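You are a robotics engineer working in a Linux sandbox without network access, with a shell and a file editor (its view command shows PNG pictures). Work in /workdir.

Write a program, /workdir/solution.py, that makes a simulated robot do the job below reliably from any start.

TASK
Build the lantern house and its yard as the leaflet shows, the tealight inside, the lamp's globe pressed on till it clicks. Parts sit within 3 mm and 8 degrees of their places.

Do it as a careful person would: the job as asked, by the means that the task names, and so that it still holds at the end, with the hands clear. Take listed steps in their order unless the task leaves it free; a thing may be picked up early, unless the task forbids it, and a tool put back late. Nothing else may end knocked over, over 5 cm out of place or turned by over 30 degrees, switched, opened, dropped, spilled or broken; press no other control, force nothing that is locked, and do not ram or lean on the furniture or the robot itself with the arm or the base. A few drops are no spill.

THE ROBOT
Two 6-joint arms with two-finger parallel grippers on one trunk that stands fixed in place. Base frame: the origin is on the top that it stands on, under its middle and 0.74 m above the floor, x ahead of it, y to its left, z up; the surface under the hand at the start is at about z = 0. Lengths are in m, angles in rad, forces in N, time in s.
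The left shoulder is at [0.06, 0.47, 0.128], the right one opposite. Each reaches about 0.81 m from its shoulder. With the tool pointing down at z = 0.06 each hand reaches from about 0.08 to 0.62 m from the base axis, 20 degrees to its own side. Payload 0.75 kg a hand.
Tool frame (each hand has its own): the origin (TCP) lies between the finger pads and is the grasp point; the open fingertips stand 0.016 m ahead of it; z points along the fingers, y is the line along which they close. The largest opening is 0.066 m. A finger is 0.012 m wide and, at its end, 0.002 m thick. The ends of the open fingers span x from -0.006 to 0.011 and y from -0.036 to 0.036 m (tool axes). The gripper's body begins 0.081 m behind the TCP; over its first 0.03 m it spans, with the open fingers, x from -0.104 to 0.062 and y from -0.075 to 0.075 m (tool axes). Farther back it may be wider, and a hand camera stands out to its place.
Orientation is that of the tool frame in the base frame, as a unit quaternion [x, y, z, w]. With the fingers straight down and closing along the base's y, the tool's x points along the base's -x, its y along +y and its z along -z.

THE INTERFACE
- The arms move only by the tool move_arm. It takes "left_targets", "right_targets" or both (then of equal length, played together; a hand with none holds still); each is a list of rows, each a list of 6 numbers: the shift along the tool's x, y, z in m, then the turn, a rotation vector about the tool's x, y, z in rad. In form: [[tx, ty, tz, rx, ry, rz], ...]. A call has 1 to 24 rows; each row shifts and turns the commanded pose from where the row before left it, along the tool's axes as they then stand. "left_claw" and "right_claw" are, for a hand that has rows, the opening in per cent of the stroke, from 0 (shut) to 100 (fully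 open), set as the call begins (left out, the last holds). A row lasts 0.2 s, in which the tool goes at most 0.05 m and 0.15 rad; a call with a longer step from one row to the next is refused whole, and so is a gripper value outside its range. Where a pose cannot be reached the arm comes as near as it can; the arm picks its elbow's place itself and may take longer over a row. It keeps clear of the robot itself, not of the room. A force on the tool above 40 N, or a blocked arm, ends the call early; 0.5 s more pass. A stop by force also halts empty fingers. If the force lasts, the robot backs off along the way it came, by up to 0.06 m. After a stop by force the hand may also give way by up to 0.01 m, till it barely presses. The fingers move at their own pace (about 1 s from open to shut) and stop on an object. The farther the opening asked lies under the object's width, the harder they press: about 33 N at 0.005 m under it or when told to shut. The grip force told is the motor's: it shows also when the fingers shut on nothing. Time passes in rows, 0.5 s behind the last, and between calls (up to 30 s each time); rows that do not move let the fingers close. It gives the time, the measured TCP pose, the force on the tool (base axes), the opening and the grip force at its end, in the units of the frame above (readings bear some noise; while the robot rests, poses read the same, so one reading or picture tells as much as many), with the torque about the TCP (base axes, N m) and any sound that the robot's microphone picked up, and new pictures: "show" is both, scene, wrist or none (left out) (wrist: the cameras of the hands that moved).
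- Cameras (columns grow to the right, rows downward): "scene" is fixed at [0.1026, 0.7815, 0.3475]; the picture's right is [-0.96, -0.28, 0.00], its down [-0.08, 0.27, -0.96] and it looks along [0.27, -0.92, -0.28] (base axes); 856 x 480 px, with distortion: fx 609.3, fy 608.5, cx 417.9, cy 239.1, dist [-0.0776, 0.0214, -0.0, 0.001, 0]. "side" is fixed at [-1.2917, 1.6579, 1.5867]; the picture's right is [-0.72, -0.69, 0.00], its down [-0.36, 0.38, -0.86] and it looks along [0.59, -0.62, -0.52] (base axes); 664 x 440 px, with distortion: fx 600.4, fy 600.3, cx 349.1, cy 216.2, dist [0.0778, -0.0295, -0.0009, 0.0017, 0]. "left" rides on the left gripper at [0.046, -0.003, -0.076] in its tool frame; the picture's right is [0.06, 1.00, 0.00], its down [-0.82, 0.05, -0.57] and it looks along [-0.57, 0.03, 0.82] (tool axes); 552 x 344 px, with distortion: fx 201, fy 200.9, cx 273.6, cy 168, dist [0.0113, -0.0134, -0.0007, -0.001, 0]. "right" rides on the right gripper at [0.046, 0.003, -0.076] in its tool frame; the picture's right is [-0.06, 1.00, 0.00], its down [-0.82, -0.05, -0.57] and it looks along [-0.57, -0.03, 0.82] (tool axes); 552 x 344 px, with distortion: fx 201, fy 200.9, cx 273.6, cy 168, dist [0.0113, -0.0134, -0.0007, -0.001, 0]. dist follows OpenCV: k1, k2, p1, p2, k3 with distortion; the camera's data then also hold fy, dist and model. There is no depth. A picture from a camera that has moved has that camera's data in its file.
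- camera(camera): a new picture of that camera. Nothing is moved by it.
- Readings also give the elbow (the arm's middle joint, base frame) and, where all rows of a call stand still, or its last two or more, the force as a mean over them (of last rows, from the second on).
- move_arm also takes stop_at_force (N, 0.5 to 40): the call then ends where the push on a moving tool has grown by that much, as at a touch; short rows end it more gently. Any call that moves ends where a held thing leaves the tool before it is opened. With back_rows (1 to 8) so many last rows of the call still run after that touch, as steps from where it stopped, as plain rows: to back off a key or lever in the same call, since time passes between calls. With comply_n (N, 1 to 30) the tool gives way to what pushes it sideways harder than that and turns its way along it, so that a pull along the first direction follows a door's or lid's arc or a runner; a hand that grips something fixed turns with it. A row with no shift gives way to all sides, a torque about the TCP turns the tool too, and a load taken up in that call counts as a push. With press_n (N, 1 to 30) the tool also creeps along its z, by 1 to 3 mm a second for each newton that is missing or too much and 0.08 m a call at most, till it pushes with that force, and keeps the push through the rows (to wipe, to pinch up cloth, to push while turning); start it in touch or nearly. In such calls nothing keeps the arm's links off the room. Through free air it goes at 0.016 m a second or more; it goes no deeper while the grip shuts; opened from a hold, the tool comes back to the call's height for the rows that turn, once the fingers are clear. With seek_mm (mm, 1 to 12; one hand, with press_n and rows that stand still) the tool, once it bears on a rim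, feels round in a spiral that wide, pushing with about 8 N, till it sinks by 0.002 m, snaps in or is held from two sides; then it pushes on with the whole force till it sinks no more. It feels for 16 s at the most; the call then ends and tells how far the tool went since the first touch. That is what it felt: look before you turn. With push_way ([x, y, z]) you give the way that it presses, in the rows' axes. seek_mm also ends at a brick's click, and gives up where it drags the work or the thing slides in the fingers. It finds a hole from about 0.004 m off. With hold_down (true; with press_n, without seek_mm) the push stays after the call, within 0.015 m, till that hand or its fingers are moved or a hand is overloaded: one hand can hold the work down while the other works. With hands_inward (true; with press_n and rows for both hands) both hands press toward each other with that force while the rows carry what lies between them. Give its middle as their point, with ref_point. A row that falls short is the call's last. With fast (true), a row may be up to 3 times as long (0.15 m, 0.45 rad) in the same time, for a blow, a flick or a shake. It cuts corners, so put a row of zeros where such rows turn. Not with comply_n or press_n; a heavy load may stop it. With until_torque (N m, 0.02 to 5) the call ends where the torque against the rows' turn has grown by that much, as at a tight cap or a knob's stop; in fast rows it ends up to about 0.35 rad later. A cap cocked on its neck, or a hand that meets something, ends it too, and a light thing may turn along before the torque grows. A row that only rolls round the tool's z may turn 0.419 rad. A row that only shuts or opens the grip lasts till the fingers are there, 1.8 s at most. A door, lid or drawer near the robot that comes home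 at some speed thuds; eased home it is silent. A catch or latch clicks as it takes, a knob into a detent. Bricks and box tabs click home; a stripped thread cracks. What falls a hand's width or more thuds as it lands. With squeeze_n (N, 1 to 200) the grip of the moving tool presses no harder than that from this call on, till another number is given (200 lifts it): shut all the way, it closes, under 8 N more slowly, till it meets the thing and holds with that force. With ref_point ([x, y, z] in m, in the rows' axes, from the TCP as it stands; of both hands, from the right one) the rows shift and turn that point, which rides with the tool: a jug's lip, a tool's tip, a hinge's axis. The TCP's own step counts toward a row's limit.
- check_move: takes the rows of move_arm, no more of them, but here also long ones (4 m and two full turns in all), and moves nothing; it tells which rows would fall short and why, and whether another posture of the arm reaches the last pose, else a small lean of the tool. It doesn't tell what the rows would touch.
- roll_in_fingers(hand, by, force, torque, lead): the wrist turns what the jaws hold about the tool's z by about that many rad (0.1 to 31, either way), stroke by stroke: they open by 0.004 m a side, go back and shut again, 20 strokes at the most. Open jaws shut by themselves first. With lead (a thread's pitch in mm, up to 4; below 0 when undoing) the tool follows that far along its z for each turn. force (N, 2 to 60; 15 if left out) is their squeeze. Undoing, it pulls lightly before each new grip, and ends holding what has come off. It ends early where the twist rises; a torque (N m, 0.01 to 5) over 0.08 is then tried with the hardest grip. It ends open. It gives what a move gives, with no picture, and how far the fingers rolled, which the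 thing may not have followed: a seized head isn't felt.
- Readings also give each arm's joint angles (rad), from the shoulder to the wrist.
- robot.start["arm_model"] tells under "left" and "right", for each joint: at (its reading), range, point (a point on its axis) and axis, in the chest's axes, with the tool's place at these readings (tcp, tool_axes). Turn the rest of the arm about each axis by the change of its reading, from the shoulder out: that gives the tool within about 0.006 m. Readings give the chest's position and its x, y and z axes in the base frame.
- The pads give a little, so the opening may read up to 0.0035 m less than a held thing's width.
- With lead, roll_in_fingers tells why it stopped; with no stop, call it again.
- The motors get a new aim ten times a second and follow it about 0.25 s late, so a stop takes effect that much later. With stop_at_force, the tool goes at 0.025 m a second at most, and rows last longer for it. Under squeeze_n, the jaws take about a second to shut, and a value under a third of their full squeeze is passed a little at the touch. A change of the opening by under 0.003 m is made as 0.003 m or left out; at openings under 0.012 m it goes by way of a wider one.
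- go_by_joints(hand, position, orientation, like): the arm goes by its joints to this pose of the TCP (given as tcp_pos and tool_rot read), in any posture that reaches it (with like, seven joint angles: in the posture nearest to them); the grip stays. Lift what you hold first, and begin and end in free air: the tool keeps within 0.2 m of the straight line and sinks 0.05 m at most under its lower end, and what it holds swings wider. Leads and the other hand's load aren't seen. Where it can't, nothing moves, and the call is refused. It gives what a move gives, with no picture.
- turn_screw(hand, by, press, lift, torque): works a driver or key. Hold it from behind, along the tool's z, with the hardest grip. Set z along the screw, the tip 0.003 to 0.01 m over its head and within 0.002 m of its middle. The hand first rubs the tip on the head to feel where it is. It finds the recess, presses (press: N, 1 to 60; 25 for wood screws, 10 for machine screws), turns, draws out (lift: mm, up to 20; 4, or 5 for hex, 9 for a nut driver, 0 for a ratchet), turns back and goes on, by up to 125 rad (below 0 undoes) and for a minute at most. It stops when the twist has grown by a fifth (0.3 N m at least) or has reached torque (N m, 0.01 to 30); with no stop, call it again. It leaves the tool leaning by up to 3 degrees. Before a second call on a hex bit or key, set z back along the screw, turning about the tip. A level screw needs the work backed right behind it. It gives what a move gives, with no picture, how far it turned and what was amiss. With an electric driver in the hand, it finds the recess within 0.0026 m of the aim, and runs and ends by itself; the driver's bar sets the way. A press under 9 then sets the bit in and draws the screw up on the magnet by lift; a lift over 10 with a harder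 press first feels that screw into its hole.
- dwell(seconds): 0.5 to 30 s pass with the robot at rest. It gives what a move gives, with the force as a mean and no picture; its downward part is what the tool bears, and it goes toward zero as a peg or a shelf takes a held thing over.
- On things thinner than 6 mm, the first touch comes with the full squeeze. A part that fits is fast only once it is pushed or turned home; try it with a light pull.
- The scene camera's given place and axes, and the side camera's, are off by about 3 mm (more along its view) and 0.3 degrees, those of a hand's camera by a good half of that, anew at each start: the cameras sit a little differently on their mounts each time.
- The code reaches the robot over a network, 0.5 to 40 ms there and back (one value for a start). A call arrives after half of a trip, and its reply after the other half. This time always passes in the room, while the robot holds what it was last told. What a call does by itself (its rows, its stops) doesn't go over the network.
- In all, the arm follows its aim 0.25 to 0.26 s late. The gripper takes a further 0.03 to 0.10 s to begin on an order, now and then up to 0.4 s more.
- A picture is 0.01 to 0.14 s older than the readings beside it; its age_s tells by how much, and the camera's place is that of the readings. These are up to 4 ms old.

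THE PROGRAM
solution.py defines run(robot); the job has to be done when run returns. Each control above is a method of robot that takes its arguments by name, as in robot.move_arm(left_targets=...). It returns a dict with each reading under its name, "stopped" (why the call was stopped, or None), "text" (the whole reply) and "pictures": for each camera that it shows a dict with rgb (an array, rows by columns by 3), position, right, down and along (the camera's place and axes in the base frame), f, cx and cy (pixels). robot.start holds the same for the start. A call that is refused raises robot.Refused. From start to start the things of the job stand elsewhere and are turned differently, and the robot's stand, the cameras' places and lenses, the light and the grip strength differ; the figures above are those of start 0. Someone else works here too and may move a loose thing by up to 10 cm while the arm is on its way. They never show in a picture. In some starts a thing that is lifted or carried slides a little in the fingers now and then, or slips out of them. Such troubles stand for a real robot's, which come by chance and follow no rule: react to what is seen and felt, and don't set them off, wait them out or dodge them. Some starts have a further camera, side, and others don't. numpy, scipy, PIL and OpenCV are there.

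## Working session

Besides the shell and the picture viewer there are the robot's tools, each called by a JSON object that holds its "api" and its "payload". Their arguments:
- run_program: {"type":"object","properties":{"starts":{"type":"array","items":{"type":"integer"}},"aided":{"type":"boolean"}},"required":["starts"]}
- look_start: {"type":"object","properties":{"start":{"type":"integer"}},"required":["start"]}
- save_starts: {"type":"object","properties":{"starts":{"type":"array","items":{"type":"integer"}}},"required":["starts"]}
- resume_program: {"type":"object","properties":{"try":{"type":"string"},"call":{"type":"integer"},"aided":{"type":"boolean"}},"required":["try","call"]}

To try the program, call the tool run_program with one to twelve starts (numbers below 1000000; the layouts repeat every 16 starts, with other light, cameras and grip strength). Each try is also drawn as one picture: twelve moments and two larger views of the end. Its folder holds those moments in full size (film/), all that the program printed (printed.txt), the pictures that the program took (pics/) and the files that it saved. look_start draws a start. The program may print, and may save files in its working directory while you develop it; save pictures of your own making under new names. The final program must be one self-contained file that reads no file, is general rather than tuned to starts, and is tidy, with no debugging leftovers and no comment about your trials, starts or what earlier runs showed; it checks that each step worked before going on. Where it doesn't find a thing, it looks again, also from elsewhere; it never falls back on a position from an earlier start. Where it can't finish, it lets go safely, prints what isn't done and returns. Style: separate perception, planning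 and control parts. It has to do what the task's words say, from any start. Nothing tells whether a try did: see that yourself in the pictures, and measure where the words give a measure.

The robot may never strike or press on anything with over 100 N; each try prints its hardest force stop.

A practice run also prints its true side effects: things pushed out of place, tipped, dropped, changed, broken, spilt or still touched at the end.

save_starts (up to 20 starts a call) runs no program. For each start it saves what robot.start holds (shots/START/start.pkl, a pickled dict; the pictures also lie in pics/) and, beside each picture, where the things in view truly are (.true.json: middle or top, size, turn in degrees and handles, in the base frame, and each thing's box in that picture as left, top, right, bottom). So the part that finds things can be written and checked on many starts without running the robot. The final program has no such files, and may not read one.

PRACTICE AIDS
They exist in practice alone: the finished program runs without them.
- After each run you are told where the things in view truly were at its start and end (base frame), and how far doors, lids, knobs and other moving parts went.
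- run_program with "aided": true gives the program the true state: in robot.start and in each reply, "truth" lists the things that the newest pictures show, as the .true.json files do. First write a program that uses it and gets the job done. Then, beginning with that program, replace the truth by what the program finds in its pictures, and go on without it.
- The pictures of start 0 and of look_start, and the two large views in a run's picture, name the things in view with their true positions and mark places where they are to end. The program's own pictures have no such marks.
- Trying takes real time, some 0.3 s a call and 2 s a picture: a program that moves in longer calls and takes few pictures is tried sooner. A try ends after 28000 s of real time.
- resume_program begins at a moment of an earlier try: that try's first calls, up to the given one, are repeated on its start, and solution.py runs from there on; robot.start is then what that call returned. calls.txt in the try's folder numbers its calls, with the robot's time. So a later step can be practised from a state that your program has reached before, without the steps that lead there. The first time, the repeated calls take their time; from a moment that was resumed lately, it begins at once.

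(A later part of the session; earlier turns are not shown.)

{"api": "run_program", "payload": {"starts": [48,49,51,52,54,56,58,59,62,63]}}

```text
start 48: the program crashed; ended at 56 s after 18 calls; force stops 0; side effects: none; picture: runs/025_start48/film.png
truly, at the start (base frame, m): battery tealight middle [0.277, -0.23, 0.027], turned -68.0 degrees; door wall middle [0.264, 0.286, 0.041], turned -90.0 degrees; two window wall middle [0.332, 0.286, 0.041], turned -90.0 degrees; short wall middle [0.4, 0.286, 0.041], turned -90.0 degrees; short wall middle [0.468, 0.286, 0.041], turned -90.0 degrees; picket fence middle [0.264, 0.176, 0.031], turned -90.0 degrees; picket fence middle [0.332, 0.176, 0.031], turned -90.0 degrees; picket fence middle [0.4, 0.176, 0.031], turned -90.0 degrees; tabbed fir half middle [0.334, -0.249, 0.052], turned -90.0 degrees; pointed fir half middle [0.334, -0.354, 0.049], turned -90.0 degrees; tabbed fir half middle [0.402, -0.249, 0.052], turned -90.0 degrees; pointed fir half middle [0.402, -0.354, 0.049], turned -90.0 degrees; tabbed fir half middle [0.47, -0.249, 0.052], turned -90.0 degrees; pointed fir half middle [0.47, -0.354, 0.049], turned -90.0 degrees; lamp post middle [0.254, -0.294, 0.052], turned -90.0 degrees; snowy roof middle [0.129, -0.15, 0.033], turned 173.0 degrees
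truly, at the end (base frame, m): battery tealight middle [0.277, -0.23, 0.027], turned -68.0 degrees; door wall middle [0.264, 0.286, 0.041], turned -90.0 degrees; two window wall middle [0.332, 0.286, 0.041], turned -90.0 degrees; short wall middle [0.4, 0.286, 0.041], turned -90.0 degrees; short wall middle [0.468, 0.286, 0.041], turned -90.0 degrees; picket fence middle [0.264, 0.176, 0.031], turned -90.0 degrees; picket fence middle [0.332, 0.176, 0.031], turned -90.0 degrees; picket fence middle [0.4, 0.176, 0.031], turned -90.0 degrees; tabbed fir half middle [0.334, -0.249, 0.052], turned -90.0 degrees; pointed fir half middle [0.334, -0.354, 0.049], turned -90.0 degrees; tabbed fir half middle [0.402, -0.249, 0.052], turned -90.0 degrees; pointed fir half middle [0.402, -0.354, 0.049], turned -90.0 degrees; tabbed fir half middle [0.47, -0.249, 0.052], turned -90.0 degrees; pointed fir half middle [0.47, -0.354, 0.049], turned -90.0 degrees; lamp post middle [0.254, -0.294, 0.052], turned -90.0 degrees; snowy roof middle [0.129, -0.15, 0.033], turned 173.0 degrees
Traceback (most recent call last):
  File "/workdir/dev/p11_job.py", line 327, in run
    missing = Builder(robot).build()
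  File "/workdir/dev/p11_job.py", line 315, in build
    if not self.work_through(self.world.parts):
           ~~~~~~~~~~~~~~~~~^^^^^^^^^^^^^^^^^^
  File "/workdir/dev/p11_job.py", line 304, in work_through
    checkpoint(self, part.name) if not self.done(part) else None  #dbg
    ~~~~~~~~~~^^^^^^^^^^^^^^^^^
  File "/workdir/dev/devlog.py", line 37, in checkpoint
    b.planner.rooms={}; rep={s:a.reply for s,a in b.arms.items()}
                                                  ^^^^^^
AttributeError: 'Builder' object has no attribute 'arms'

start 49: the program crashed; ended at 56 s after 18 calls; force stops 0; side effects: none; picture: runs/025_start49/film.png
truly, at the start (base frame, m): battery tealight middle [0.225, -0.2, 0.027], turned -103.0 degrees; door wall middle [0.264, 0.286, 0.041], turned -90.0 degrees; two window wall middle [0.332, 0.286, 0.041], turned -90.0 degrees; short wall middle [0.4, 0.286, 0.041], turned -90.0 degrees; short wall middle [0.468, 0.286, 0.041], turned -90.0 degrees; picket fence middle [0.264, 0.176, 0.031], turned -90.0 degrees; picket fence middle [0.332, 0.176, 0.031], turned -90.0 degrees; picket fence middle [0.4, 0.176, 0.031], turned -90.0 degrees; tabbed fir half middle [0.334, -0.249, 0.052], turned -90.0 degrees; pointed fir half middle [0.334, -0.354, 0.049], turned -90.0 degrees; tabbed fir half middle [0.402, -0.249, 0.052], turned -90.0 degrees; pointed fir half middle [0.402, -0.354, 0.049], turned -90.0 degrees; tabbed fir half middle [0.47, -0.249, 0.052], turned -90.0 degrees; pointed fir half middle [0.47, -0.354, 0.049], turned -90.0 degrees; lamp post middle [0.254, -0.294, 0.052], turned -90.0 degrees; snowy roof middle [0.175, 0.017, 0.039], turned 160.0 degrees
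truly, at the end (base frame, m): battery tealight middle [0.225, -0.2, 0.027], turned -103.0 degrees; door wall middle [0.264, 0.286, 0.041], turned -90.0 degrees; two window wall middle [0.332, 0.286, 0.041], turned -90.0 degrees; short wall middle [0.4, 0.286, 0.041], turned -90.0 degrees; short wall middle [0.468, 0.286, 0.041], turned -90.0 degrees; picket fence middle [0.264, 0.176, 0.031], turned -90.0 degrees; picket fence middle [0.332, 0.176, 0.031], turned -90.0 degrees; picket fence middle [0.4, 0.176, 0.031], turned -90.0 degrees; tabbed fir half middle [0.334, -0.249, 0.052], turned -90.0 degrees; pointed fir half middle [0.334, -0.354, 0.049], turned -90.0 degrees; tabbed fir half middle [0.402, -0.249, 0.052], turned -90.0 degrees; pointed fir half middle [0.402, -0.354, 0.049], turned -90.0 degrees; tabbed fir half middle [0.47, -0.249, 0.052], turned -90.0 degrees; pointed fir half middle [0.47, -0.354, 0.049], turned -90.0 degrees; lamp post middle [0.254, -0.294, 0.052], turned -90.0 degrees; snowy roof middle [0.175, 0.017, 0.039], turned 160.0 degrees
Traceback (most recent call last):
  File "/workdir/dev/p11_job.py", line 327, in run
    missing = Builder(robot).build()
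  File "/workdir/dev/p11_job.py", line 315, in build
    if not self.work_through(self.world.parts):
           ~~~~~~~~~~~~~~~~~^^^^^^^^^^^^^^^^^^
  File "/workdir/dev/p11_job.py", line 304, in work_through
    checkpoint(self, part.name) if not self.done(part) else None  #dbg
    ~~~~~~~~~~^^^^^^^^^^^^^^^^^
  File "/workdir/dev/devlog.py", line 37, in checkpoint
    b.planner.rooms={}; rep={s:a.reply for s,a in b.arms.items()}
                                                  ^^^^^^
AttributeError: 'Builder' object has no attribute 'arms'

start 51: the program crashed; ended at 58 s after 18 calls; force stops 0; side effects: none; picture: runs/025_start51/film.png
truly, at the start (base frame, m): battery tealight middle [0.031, -0.14, 0.018], turned 52.0 degrees; door wall middle [0.214, 0.336, 0.041], turned -90.0 degrees; two window wall middle [0.282, 0.336, 0.041], turned -90.0 degrees; short wall middle [0.35, 0.336, 0.041], turned -90.0 degrees; short wall middle [0.418, 0.336, 0.041], turned -90.0 degrees; picket fence middle [0.214, 0.226, 0.031], turned -90.0 degrees; picket fence middle [0.282, 0.226, 0.031], turned -90.0 degrees; picket fence middle [0.35, 0.226, 0.031], turned -90.0 degrees; tabbed fir half middle [0.285, -0.199, 0.052], turned -90.0 degrees; pointed fir half middle [0.284, -0.304, 0.049], turned -90.0 degrees; tabbed fir half middle [0.353, -0.199, 0.052], turned -90.0 degrees; pointed fir half middle [0.352, -0.304, 0.049], turned -90.0 degrees; tabbed fir half middle [0.421, -0.199, 0.052], turned -90.0 degrees; pointed fir half middle [0.42, -0.304, 0.049], turned -90.0 degrees; lamp post middle [0.204, -0.244, 0.052], turned -90.0 degrees; snowy roof middle [0.183, 0.095, 0.042], turned 16.0 degrees
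truly, at the end (base frame, m): battery tealight middle [0.031, -0.14, 0.018], turned 52.0 degrees; door wall middle [0.214, 0.336, 0.041], turned -90.0 degrees; two window wall middle [0.282, 0.336, 0.041], turned -90.0 degrees; short wall middle [0.35, 0.336, 0.041], turned -90.0 degrees; short wall middle [0.418, 0.336, 0.041], turned -90.0 degrees; picket fence middle [0.214, 0.226, 0.031], turned -90.0 degrees; picket fence middle [0.282, 0.226, 0.031], turned -90.0 degrees; picket fence middle [0.35, 0.226, 0.031], turned -90.0 degrees; tabbed fir half middle [0.285, -0.199, 0.052], turned -90.0 degrees; pointed fir half middle [0.284, -0.304, 0.049], turned -90.0 degrees; tabbed fir half middle [0.353, -0.199, 0.052], turned -90.0 degrees; pointed fir half middle [0.352, -0.304, 0.049], turned -90.0 degrees; tabbed fir half middle [0.421, -0.199, 0.052], turned -90.0 degrees; pointed fir half middle [0.42, -0.304, 0.049], turned -90.0 degrees; lamp post middle [0.204, -0.244, 0.052], turned -90.0 degrees; snowy roof middle [0.183, 0.095, 0.042], turned 16.0 degrees
Traceback (most recent call last):
  File "/workdir/dev/p11_job.py", line 327, in run
    missing = Builder(robot).build()
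  File "/workdir/dev/p11_job.py", line 315, in build
    if not self.work_through(self.world.parts):
           ~~~~~~~~~~~~~~~~~^^^^^^^^^^^^^^^^^^
  File "/workdir/dev/p11_job.py", line 304, in work_through
    checkpoint(self, part.name) if not self.done(part) else None  #dbg
    ~~~~~~~~~~^^^^^^^^^^^^^^^^^
  File "/workdir/dev/devlog.py", line 37, in checkpoint
    b.planner.rooms={}; rep={s:a.reply for s,a in b.arms.items()}
                                                  ^^^^^^
AttributeError: 'Builder' object has no attribute 'arms'

start 52: the program crashed; ended at 62 s after 18 calls; force stops 0; side effects: none; picture: runs/025_start52/film.png
truly, at the start (base frame, m): battery tealight middle [0.061, -0.21, 0.018], turned 71.0 degrees; door wall middle [0.214, 0.286, 0.041], turned -90.0 degrees; two window wall middle [0.282, 0.286, 0.041], turned -90.0 degrees; short wall middle [0.35, 0.286, 0.041], turned -90.0 degrees; short wall middle [0.418, 0.286, 0.041], turned -90.0 degrees; picket fence middle [0.214, 0.176, 0.031], turned -90.0 degrees; picket fence middle [0.282, 0.176, 0.031], turned -90.0 degrees; picket fence middle [0.35, 0.176, 0.031], turned -90.0 degrees; tabbed fir half middle [0.284, -0.249, 0.052], turned -90.0 degrees; pointed fir half middle [0.284, -0.354, 0.049], turned -90.0 degrees; tabbed fir half middle [0.352, -0.249, 0.052], turned -90.0 degrees; pointed fir half middle [0.352, -0.354, 0.049], turned -90.0 degrees; tabbed fir half middle [0.42, -0.249, 0.052], turned -90.0 degrees; pointed fir half middle [0.42, -0.354, 0.049], turned -90.0 degrees; lamp post middle [0.204, -0.294, 0.052], turned -90.0 degrees; snowy roof middle [0.117, 0.062, 0.038], turned -76.0 degrees
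truly, at the end (base frame, m): battery tealight middle [0.061, -0.21, 0.018], turned 71.0 degrees; door wall middle [0.214, 0.286, 0.041], turned -90.0 degrees; two window wall middle [0.282, 0.286, 0.041], turned -90.0 degrees; short wall middle [0.35, 0.286, 0.041], turned -90.0 degrees; short wall middle [0.418, 0.286, 0.041], turned -90.0 degrees; picket fence middle [0.214, 0.176, 0.031], turned -90.0 degrees; picket fence middle [0.282, 0.176, 0.031], turned -90.0 degrees; picket fence middle [0.35, 0.176, 0.031], turned -90.0 degrees; tabbed fir half middle [0.284, -0.249, 0.052], turned -90.0 degrees; pointed fir half middle [0.284, -0.354, 0.049], turned -90.0 degrees; tabbed fir half middle [0.352, -0.249, 0.052], turned -90.0 degrees; pointed fir half middle [0.352, -0.354, 0.049], turned -90.0 degrees; tabbed fir half middle [0.42, -0.249, 0.052], turned -90.0 degrees; pointed fir half middle [0.42, -0.354, 0.049], turned -90.0 degrees; lamp post middle [0.204, -0.294, 0.052], turned -90.0 degrees; snowy roof middle [0.093, 0.152, 0.033], turned -97.0 degrees
Traceback (most recent call last):
  File "/workdir/dev/p11_job.py", line 327, in run
    missing = Builder(robot).build()
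  File "/workdir/dev/p11_job.py", line 315, in build
    if not self.work_through(self.world.parts):
           ~~~~~~~~~~~~~~~~~^^^^^^^^^^^^^^^^^^
  File "/workdir/dev/p11_job.py", line 304, in work_through
    checkpoint(self, part.name) if not self.done(part) else None  #dbg
    ~~~~~~~~~~^^^^^^^^^^^^^^^^^
  File "/workdir/dev/devlog.py", line 37, in checkpoint
    b.planner.rooms={}; rep={s:a.reply for s,a in b.arms.items()}
                                                  ^^^^^^
AttributeError: 'Builder' object has no attribute 'arms'

start 54: the program crashed; ended at 52 s after 18 calls; force stops 0; side effects: none; picture: runs/025_start54/film.png
truly, at the start (base frame, m): battery tealight middle [0.211, -0.22, 0.027], turned -66.0 degrees; door wall middle [0.264, 0.286, 0.041], turned -90.0 degrees; two window wall middle [0.332, 0.286, 0.041], turned -90.0 degrees; short wall middle [0.4, 0.286, 0.041], turned -90.0 degrees; short wall middle [0.468, 0.286, 0.041], turned -90.0 degrees; picket fence middle [0.264, 0.176, 0.031], turned -90.0 degrees; picket fence middle [0.332, 0.176, 0.031], turned -90.0 degrees; picket fence middle [0.4, 0.176, 0.031], turned -90.0 degrees; tabbed fir half middle [0.334, -0.249, 0.052], turned -90.0 degrees; pointed fir half middle [0.334, -0.354, 0.049], turned -90.0 degrees; tabbed fir half middle [0.402, -0.249, 0.052], turned -90.0 degrees; pointed fir half middle [0.402, -0.354, 0.049], turned -90.0 degrees; tabbed fir half middle [0.47, -0.249, 0.052], turned -90.0 degrees; pointed fir half middle [0.47, -0.354, 0.049], turned -90.0 degrees; lamp post middle [0.254, -0.294, 0.052], turned -90.0 degrees; snowy roof middle [0.185, -0.018, 0.04], turned 169.0 degrees
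truly, at the end (base frame, m): battery tealight middle [0.211, -0.22, 0.027], turned -66.0 degrees; door wall middle [0.264, 0.286, 0.041], turned -90.0 degrees; two window wall middle [0.332, 0.286, 0.041], turned -90.0 degrees; short wall middle [0.4, 0.286, 0.041], turned -90.0 degrees; short wall middle [0.468, 0.286, 0.041], turned -90.0 degrees; picket fence middle [0.264, 0.176, 0.031], turned -90.0 degrees; picket fence middle [0.332, 0.176, 0.031], turned -90.0 degrees; picket fence middle [0.4, 0.176, 0.031], turned -90.0 degrees; tabbed fir half middle [0.334, -0.249, 0.052], turned -90.0 degrees; pointed fir half middle [0.334, -0.354, 0.049], turned -90.0 degrees; tabbed fir half middle [0.402, -0.249, 0.052], turned -90.0 degrees; pointed fir half middle [0.402, -0.354, 0.049], turned -90.0 degrees; tabbed fir half middle [0.47, -0.249, 0.052], turned -90.0 degrees; pointed fir half middle [0.47, -0.354, 0.049], turned -90.0 degrees; lamp post middle [0.254, -0.294, 0.052], turned -90.0 degrees; snowy roof middle [0.185, -0.018, 0.04], turned 169.0 degrees
Traceback (most recent call last):
  File "/workdir/dev/p11_job.py", line 327, in run
    missing = Builder(robot).build()
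  File "/workdir/dev/p11_job.py", line 315, in build
    if not self.work_through(self.world.parts):
           ~~~~~~~~~~~~~~~~~^^^^^^^^^^^^^^^^^^
  File "/workdir/dev/p11_job.py", line 304, in work_through
    checkpoint(self, part.name) if not self.done(part) else None  #dbg
    ~~~~~~~~~~^^^^^^^^^^^^^^^^^
  File "/workdir/dev/devlog.py", line 37, in checkpoint
    b.planner.rooms={}; rep={s:a.reply for s,a in b.arms.items()}
                                                  ^^^^^^
AttributeError: 'Builder' object has no attribute 'arms'

start 56: the program crashed; ended at 48 s after 18 calls; force stops 0; side effects: none; picture: runs/025_start56/film.png
truly, at the start (base frame, m): battery tealight middle [0.225, -0.197, 0.027], turned 50.0 degrees; door wall middle [0.264, 0.286, 0.041], turned -90.0 degrees; two window wall middle [0.332, 0.286, 0.041], turned -90.0 degrees; short wall middle [0.4, 0.286, 0.041], turned -90.0 degrees; short wall middle [0.468, 0.286, 0.041], turned -90.0 degrees; picket fence middle [0.264, 0.176, 0.031], turned -90.0 degrees; picket fence middle [0.332, 0.176, 0.031], turned -90.0 degrees; picket fence middle [0.4, 0.176, 0.031], turned -90.0 degrees; tabbed fir half middle [0.335, -0.249, 0.052], turned -90.0 degrees; pointed fir half middle [0.334, -0.354, 0.049], turned -90.0 degrees; tabbed fir half middle [0.403, -0.249, 0.052], turned -90.0 degrees; pointed fir half middle [0.402, -0.354, 0.049], turned -90.0 degrees; tabbed fir half middle [0.471, -0.249, 0.052], turned -90.0 degrees; pointed fir half middle [0.47, -0.354, 0.049], turned -90.0 degrees; lamp post middle [0.254, -0.294, 0.052], turned -90.0 degrees; snowy roof middle [0.25, 0.042, 0.042], turned 47.0 degrees
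truly, at the end (base frame, m): battery tealight middle [0.225, -0.197, 0.027], turned 50.0 degrees; door wall middle [0.264, 0.286, 0.041], turned -90.0 degrees; two window wall middle [0.332, 0.286, 0.041], turned -90.0 degrees; short wall middle [0.4, 0.286, 0.041], turned -90.0 degrees; short wall middle [0.468, 0.286, 0.041], turned -90.0 degrees; picket fence middle [0.264, 0.176, 0.031], turned -90.0 degrees; picket fence middle [0.332, 0.176, 0.031], turned -90.0 degrees; picket fence middle [0.4, 0.176, 0.031], turned -90.0 degrees; tabbed fir half middle [0.335, -0.249, 0.052], turned -90.0 degrees; pointed fir half middle [0.334, -0.354, 0.049], turned -90.0 degrees; tabbed fir half middle [0.403, -0.249, 0.052], turned -90.0 degrees; pointed fir half middle [0.402, -0.354, 0.049], turned -90.0 degrees; tabbed fir half middle [0.471, -0.249, 0.052], turned -90.0 degrees; pointed fir half middle [0.47, -0.354, 0.049], turned -90.0 degrees; lamp post middle [0.254, -0.294, 0.052], turned -90.0 degrees; snowy roof middle [0.25, 0.042, 0.042], turned 47.0 degrees
Traceback (most recent call last):
  File "/workdir/dev/p11_job.py", line 327, in run
    missing = Builder(robot).build()
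  File "/workdir/dev/p11_job.py", line 315, in build
    if not self.work_through(self.world.parts):
           ~~~~~~~~~~~~~~~~~^^^^^^^^^^^^^^^^^^
  File "/workdir/dev/p11_job.py", line 304, in work_through
    checkpoint(self, part.name) if not self.done(part) else None  #dbg
    ~~~~~~~~~~^^^^^^^^^^^^^^^^^
  File "/workdir/dev/devlog.py", line 37, in checkpoint
    b.planner.rooms={}; rep={s:a.reply for s,a in b.arms.items()}
                                                  ^^^^^^
AttributeError: 'Builder' object has no attribute 'arms'

start 58: the program crashed; ended at 50 s after 18 calls; force stops 0; side effects: none; picture: runs/025_start58/film.png
truly, at the start (base frame, m): battery tealight middle [0.217, -0.206, 0.027], turned -117.0 degrees; door wall middle [0.264, 0.286, 0.041], turned -90.0 degrees; two window wall middle [0.332, 0.286, 0.041], turned -90.0 degrees; short wall middle [0.4, 0.286, 0.041], turned -90.0 degrees; short wall middle [0.468, 0.286, 0.041], turned -90.0 degrees; picket fence middle [0.264, 0.176, 0.031], turned -90.0 degrees; picket fence middle [0.332, 0.176, 0.031], turned -90.0 degrees; picket fence middle [0.4, 0.176, 0.031], turned -90.0 degrees; tabbed fir half middle [0.334, -0.249, 0.052], turned -90.0 degrees; pointed fir half middle [0.334, -0.354, 0.049], turned -90.0 degrees; tabbed fir half middle [0.402, -0.249, 0.052], turned -90.0 degrees; pointed fir half middle [0.402, -0.354, 0.049], turned -90.0 degrees; tabbed fir half middle [0.47, -0.249, 0.052], turned -90.0 degrees; pointed fir half middle [0.47, -0.354, 0.049], turned -90.0 degrees; lamp post middle [0.254, -0.294, 0.052], turned -90.0 degrees; snowy roof middle [0.192, 0.07, 0.041], turned -29.0 degrees
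truly, at the end (base frame, m): battery tealight middle [0.217, -0.206, 0.027], turned -117.0 degrees; door wall middle [0.264, 0.286, 0.041], turned -90.0 degrees; two window wall middle [0.332, 0.286, 0.041], turned -90.0 degrees; short wall middle [0.4, 0.286, 0.041], turned -90.0 degrees; short wall middle [0.468, 0.286, 0.041], turned -90.0 degrees; picket fence middle [0.264, 0.176, 0.031], turned -90.0 degrees; picket fence middle [0.332, 0.176, 0.031], turned -90.0 degrees; picket fence middle [0.4, 0.176, 0.031], turned -90.0 degrees; tabbed fir half middle [0.334, -0.249, 0.052], turned -90.0 degrees; pointed fir half middle [0.334, -0.354, 0.049], turned -90.0 degrees; tabbed fir half middle [0.402, -0.249, 0.052], turned -90.0 degrees; pointed fir half middle [0.402, -0.354, 0.049], turned -90.0 degrees; tabbed fir half middle [0.47, -0.249, 0.052], turned -90.0 degrees; pointed fir half middle [0.47, -0.354, 0.049], turned -90.0 degrees; lamp post middle [0.254, -0.294, 0.052], turned -90.0 degrees; snowy roof middle [0.192, 0.07, 0.041], turned -29.0 degrees
Traceback (most recent call last):
  File "/workdir/dev/p11_job.py", line 327, in run
    missing = Builder(robot).build()
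  File "/workdir/dev/p11_job.py", line 315, in build
    if not self.work_through(self.world.parts):
           ~~~~~~~~~~~~~~~~~^^^^^^^^^^^^^^^^^^
  File "/workdir/dev/p11_job.py", line 304, in work_through
    checkpoint(self, part.name) if not self.done(part) else None  #dbg
    ~~~~~~~~~~^^^^^^^^^^^^^^^^^
  File "/workdir/dev/devlog.py", line 37, in checkpoint
    b.planner.rooms={}; rep={s:a.reply for s,a in b.arms.items()}
                                                  ^^^^^^
AttributeError: 'Builder' object has no attribute 'arms'

start 59: the program crashed; ended at 52 s after 18 calls; force stops 0; side effects: none; picture: runs/025_start59/film.png
truly, at the start (base frame, m): battery tealight middle [0.139, -0.189, 0.024], turned -63.0 degrees; door wall middle [0.214, 0.336, 0.041], turned -90.0 degrees; two window wall middle [0.282, 0.336, 0.041], turned -90.0 degrees; short wall middle [0.35, 0.336, 0.041], turned -90.0 degrees; short wall middle [0.418, 0.336, 0.041], turned -90.0 degrees; picket fence middle [0.214, 0.226, 0.031], turned -90.0 degrees; picket fence middle [0.282, 0.226, 0.031], turned -90.0 degrees; picket fence middle [0.35, 0.226, 0.031], turned -90.0 degrees; tabbed fir half middle [0.284, -0.199, 0.052], turned -90.0 degrees; pointed fir half middle [0.284, -0.304, 0.049], turned -90.0 degrees; tabbed fir half middle [0.352, -0.199, 0.052], turned -90.0 degrees; pointed fir half middle [0.352, -0.304, 0.049], turned -90.0 degrees; tabbed fir half middle [0.42, -0.199, 0.052], turned -90.0 degrees; pointed fir half middle [0.42, -0.304, 0.049], turned -90.0 degrees; lamp post middle [0.204, -0.244, 0.052], turned -90.0 degrees; snowy roof middle [0.197, 0.022, 0.042], turned 93.0 degrees
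truly, at the end (base frame, m): battery tealight middle [0.139, -0.189, 0.024], turned -63.0 degrees; door wall middle [0.214, 0.336, 0.041], turned -90.0 degrees; two window wall middle [0.282, 0.336, 0.041], turned -90.0 degrees; short wall middle [0.35, 0.336, 0.041], turned -90.0 degrees; short wall middle [0.418, 0.336, 0.041], turned -90.0 degrees; picket fence middle [0.214, 0.226, 0.031], turned -90.0 degrees; picket fence middle [0.282, 0.226, 0.031], turned -90.0 degrees; picket fence middle [0.35, 0.226, 0.031], turned -90.0 degrees; tabbed fir half middle [0.284, -0.199, 0.052], turned -90.0 degrees; pointed fir half middle [0.284, -0.304, 0.049], turned -90.0 degrees; tabbed fir half middle [0.352, -0.199, 0.052], turned -90.0 degrees; pointed fir half middle [0.352, -0.304, 0.049], turned -90.0 degrees; tabbed fir half middle [0.42, -0.199, 0.052], turned -90.0 degrees; pointed fir half middle [0.42, -0.304, 0.049], turned -90.0 degrees; lamp post middle [0.204, -0.244, 0.052], turned -90.0 degrees; snowy roof middle [0.197, 0.022, 0.042], turned 93.0 degrees
Traceback (most recent call last):
  File "/workdir/dev/p11_job.py", line 327, in run
    missing = Builder(robot).build()
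  File "/workdir/dev/p11_job.py", line 315, in build
    if not self.work_through(self.world.parts):
           ~~~~~~~~~~~~~~~~~^^^^^^^^^^^^^^^^^^
  File "/workdir/dev/p11_job.py", line 304, in work_through
    checkpoint(self, part.name) if not self.done(part) else None  #dbg
    ~~~~~~~~~~^^^^^^^^^^^^^^^^^
  File "/workdir/dev/devlog.py", line 37, in checkpoint
    b.planner.rooms={}; rep={s:a.reply for s,a in b.arms.items()}
                                                  ^^^^^^
AttributeError: 'Builder' object has no attribute 'arms'

start 62: the program crashed; ended at 53 s after 18 calls; force stops 0; side effects: none; picture: runs/025_start62/film.png
truly, at the start (base frame, m): battery tealight middle [0.189, -0.287, 0.023], turned 85.0 degrees; door wall middle [0.264, 0.236, 0.041], turned -90.0 degrees; two window wall middle [0.332, 0.236, 0.041], turned -90.0 degrees; short wall middle [0.4, 0.236, 0.041], turned -90.0 degrees; short wall middle [0.468, 0.236, 0.041], turned -90.0 degrees; picket fence middle [0.264, 0.126, 0.031], turned -90.0 degrees; picket fence middle [0.332, 0.126, 0.031], turned -90.0 degrees; picket fence middle [0.4, 0.126, 0.031], turned -90.0 degrees; tabbed fir half middle [0.334, -0.299, 0.052], turned -90.0 degrees; pointed fir half middle [0.334, -0.404, 0.049], turned -90.0 degrees; tabbed fir half middle [0.402, -0.299, 0.052], turned -90.0 degrees; pointed fir half middle [0.402, -0.404, 0.049], turned -90.0 degrees; tabbed fir half middle [0.47, -0.299, 0.052], turned -90.0 degrees; pointed fir half middle [0.47, -0.404, 0.049], turned -90.0 degrees; lamp post middle [0.254, -0.344, 0.052], turned -90.0 degrees; snowy roof middle [0.167, 0.002, 0.038], turned 58.0 degrees
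truly, at the end (base frame, m): battery tealight middle [0.189, -0.287, 0.023], turned 85.0 degrees; door wall middle [0.264, 0.236, 0.041], turned -90.0 degrees; two window wall middle [0.332, 0.236, 0.041], turned -90.0 degrees; short wall middle [0.4, 0.236, 0.041], turned -90.0 degrees; short wall middle [0.468, 0.236, 0.041], turned -90.0 degrees; picket fence middle [0.264, 0.126, 0.031], turned -90.0 degrees; picket fence middle [0.332, 0.126, 0.031], turned -90.0 degrees; picket fence middle [0.4, 0.126, 0.031], turned -90.0 degrees; tabbed fir half middle [0.334, -0.299, 0.052], turned -90.0 degrees; pointed fir half middle [0.334, -0.404, 0.049], turned -90.0 degrees; tabbed fir half middle [0.402, -0.299, 0.052], turned -90.0 degrees; pointed fir half middle [0.402, -0.404, 0.049], turned -90.0 degrees; tabbed fir half middle [0.47, -0.299, 0.052], turned -90.0 degrees; pointed fir half middle [0.47, -0.404, 0.049], turned -90.0 degrees; lamp post middle [0.254, -0.344, 0.052], turned -90.0 degrees; snowy roof middle [0.167, 0.002, 0.038], turned 58.0 degrees
Traceback (most recent call last):
  File "/workdir/dev/p11_job.py", line 327, in run
    missing = Builder(robot).build()
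  File "/workdir/dev/p11_job.py", line 315, in build
    if not self.work_through(self.world.parts):
           ~~~~~~~~~~~~~~~~~^^^^^^^^^^^^^^^^^^
  File "/workdir/dev/p11_job.py", line 304, in work_through
    checkpoint(self, part.name) if not self.done(part) else None  #dbg
    ~~~~~~~~~~^^^^^^^^^^^^^^^^^
  File "/workdir/dev/devlog.py", line 37, in checkpoint
    b.planner.rooms={}; rep={s:a.reply for s,a in b.arms.items()}
                                                  ^^^^^^
AttributeError: 'Builder' object has no attribute 'arms'

start 63: the program crashed; ended at 51 s after 18 calls; force stops 0; side effects: none; picture: runs/025_start63/film.png
truly, at the start (base frame, m): battery tealight middle [0.241, -0.28, 0.027], turned -112.0 degrees; door wall middle [0.264, 0.236, 0.041], turned -90.0 degrees; two window wall middle [0.332, 0.236, 0.041], turned -90.0 degrees; short wall middle [0.4, 0.236, 0.041], turned -90.0 degrees; short wall middle [0.468, 0.236, 0.041], turned -90.0 degrees; picket fence middle [0.264, 0.126, 0.031], turned -90.0 degrees; picket fence middle [0.332, 0.126, 0.031], turned -90.0 degrees; picket fence middle [0.4, 0.126, 0.031], turned -90.0 degrees; tabbed fir half middle [0.335, -0.299, 0.052], turned -90.0 degrees; pointed fir half middle [0.334, -0.404, 0.049], turned -90.0 degrees; tabbed fir half middle [0.403, -0.299, 0.052], turned -90.0 degrees; pointed fir half middle [0.402, -0.404, 0.049], turned -90.0 degrees; tabbed fir half middle [0.471, -0.299, 0.052], turned -90.0 degrees; pointed fir half middle [0.47, -0.404, 0.049], turned -90.0 degrees; lamp post middle [0.254, -0.344, 0.052], turned -90.0 degrees; snowy roof middle [0.237, -0.021, 0.042], turned 111.0 degrees
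truly, at the end (base frame, m): battery tealight middle [0.241, -0.28, 0.027], turned -112.0 degrees; door wall middle [0.264, 0.236, 0.041], turned -90.0 degrees; two window wall middle [0.332, 0.236, 0.041], turned -90.0 degrees; short wall middle [0.4, 0.236, 0.041], turned -90.0 degrees; short wall middle [0.468, 0.236, 0.041], turned -90.0 degrees; picket fence middle [0.264, 0.126, 0.031], turned -90.0 degrees; picket fence middle [0.332, 0.126, 0.031], turned -90.0 degrees; picket fence middle [0.4, 0.126, 0.031], turned -90.0 degrees; tabbed fir half middle [0.335, -0.299, 0.052], turned -90.0 degrees; pointed fir half middle [0.334, -0.404, 0.049], turned -90.0 degrees; tabbed fir half middle [0.403, -0.299, 0.052], turned -90.0 degrees; pointed fir half middle [0.402, -0.404, 0.049], turned -90.0 degrees; tabbed fir half middle [0.471, -0.299, 0.052], turned -90.0 degrees; pointed fir half middle [0.47, -0.404, 0.049], turned -90.0 degrees; lamp post middle [0.254, -0.344, 0.052], turned -90.0 degrees; snowy roof middle [0.237, -0.021, 0.042], turned 111.0 degrees
Traceback (most recent call last):
  File "/workdir/dev/p11_job.py", line 327, in run
    missing = Builder(robot).build()
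  File "/workdir/dev/p11_job.py", line 315, in build
    if not self.work_through(self.world.parts):
           ~~~~~~~~~~~~~~~~~^^^^^^^^^^^^^^^^^^
  File "/workdir/dev/p11_job.py", line 304, in work_through
    checkpoint(self, part.name) if not self.done(part) else None  #dbg
    ~~~~~~~~~~^^^^^^^^^^^^^^^^^
  File "/workdir/dev/devlog.py", line 37, in checkpoint
    b.planner.rooms={}; rep={s:a.reply for s,a in b.arms.items()}
                                                  ^^^^^^
AttributeError: 'Builder' object has no attribute 'arms'
```

```bash
cd /workdir; ls; ls dev; cat dev/devlog.py; cat whole.py; wc -l dev/p*.py
```

```text
dev
dev_old1
dev_old2
nt.sh
pics
runs
shots
solution.py
start0
v
whole.py
P.json
W.pkl
__pycache__
ba.py
build.py
cam.py
chain.py
devlog.py
e1.py
e2.py
e3.py
ed.py
gmodel.py
hook.py
jl.py
jl2.py
jl3.py
jl4.py
kin.py
old
ov.py
ov2.py
p10_scout.py
p11_job.py
p1_geometry.py
p2_models.py
p3_vision.py
p4_kinematics.py
p5_world.py
p6_finding.py
p7_planning.py
p8_grips.py
p9_control.py
plot.py
sh2.py
sheet.py
slides.py
stub.py
t1.py
t10.py
t11.py
t12.py
t13.py
t14.py
t15.py
t16.py
t17.py
t18.py
t19.py
t2.py
t3.py
t4.py
t5.py
t6.py
t7.py
t8.py
t9.py
viz.py
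vw.py
xlib.py
import pickle,time,os,numpy as np
class Logged:
    """records every call and reply"""
    def __init__(s,robot):
        s.robot,s.start,s.Refused=robot,robot.start,robot.Refused; s.n=0; s.f=open('log.pkl','wb'); s.t0=time.time(); s.dump('start',{},robot.start); STATE['robot']=s
    def dump(s,name,kw,r): pickle.dump((name,kw,r if name=='start' or r is None else {k:v for k,v in r.items() if k!='pictures'},time.time()-s.t0),s.f); s.f.flush()
    def mark(s,tag,**kw): s.dump('mark',dict(tag=tag,**kw),None)
    def __getattr__(s,name):
        if name.startswith('__'): raise AttributeError(name)
        def call(**kw):
            r=getattr(s.robot,name)(**kw); s.n+=1; s.last=r; s.dump(name,kw,r); return r
        return call
def read_log(run):
    f=open(f'/workdir/runs/{run}/log.pkl','rb')
    while True:
        try: yield pickle.load(f)
        except EOFError: return
def extra(r): return [l for l in r['text'].split('\n') if l and not l.startswith(('t:','left_','right_','chest','left joints','right joints','stops so far'))]
def vec(v): return np.round(np.r_[v[:3],np.degrees(v[3:])],2).tolist()
STATE=dict(n=0,t0=time.time(),robot=None)
np.set_printoptions(suppress=True,precision=2,linewidth=200)
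def note(*a):
    if a:
        r=STATE['robot']
        with open('notes.txt','a') as f: print('[%d]'%(r.n if r else 0),*[('%.2f'%x if isinstance(x,float) else x) for x in a],file=f)
def keep(view,w,side):
    pic=view.picture; import copy; p=copy.copy(pic); p.rgb=pic.rgb.astype(np.uint8); p.light=None
    pickle.dump((p,view.frame,{q.name:q.pose for q in w.parts},{k:(h.tool,h.opening) for k,h in w.hands.items()},side),open('w%03d.pkl'%STATE['n'],'wb'))
    note('view',STATE['n'],side,'m %.2f n %d'%(view.match,view.count),vec(view.moved)); STATE['n']+=1
def _singles():
    import p5_world
    return {k:v for k,v in vars(p5_world).items() if isinstance(v,p5_world.Kind)}
def checkpoint(b,tag):
    S={id(v):k for k,v in _singles().items()}; r=STATE['robot']; S[id(r)]='robot'
    class P(pickle.Pickler):
        def persistent_id(s,o): return S.get(id(o))
    b.planner.rooms={}; rep={s:a.reply for s,a in b.arms.items()}
    for a in b.arms.values(): a.reply={k:v for k,v in a.reply.items() if k!='pictures'}
    with open('c%04d.pkl'%r.n,'wb') as f: P(f).dump(b)
    note('=====',tag,'%.0fs'%(time.time()-r.t0))
def restore(run,n,robot=None):
    S=_singles(); S['robot']=robot
    class U(pickle.Unpickler):
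        def persistent_load(s,k): return S[k]
    if robot is not None: robot.n=n
    b=U(open('/workdir/runs/%s/c%04d.pkl'%(run,n),'rb')).load()
    import p11_job as J
    p=J.Planner(b.world); b.planner.ground=p.ground; b.planner.rooms={}
    b.handler=J.Handler(b.world,b.planner,b.crew,b.scout)
    for q in b.world.parts:
        if not hasattr(q,'doubted_at'):
            q.doubted_at=None; q.measured=q.measured or q.placed
        q.wanted=next(r.wanted for r in J.leaflet() if r.name==q.name)
    return b
import sys; sys.path.insert(0,'/workdir/dev')
from p11_job import *
   185 dev/p10_scout.py
   328 dev/p11_job.py
   264 dev/p1_geometry.py
   127 dev/p2_models.py
   247 dev/p3_vision.py
   156 dev/p4_kinematics.py
   275 dev/p5_world.py
   230 dev/p6_finding.py
   261 dev/p7_planning.py
   276 dev/p8_grips.py
   141 dev/p9_control.py
    17 dev/plot.py
  2507 total
```

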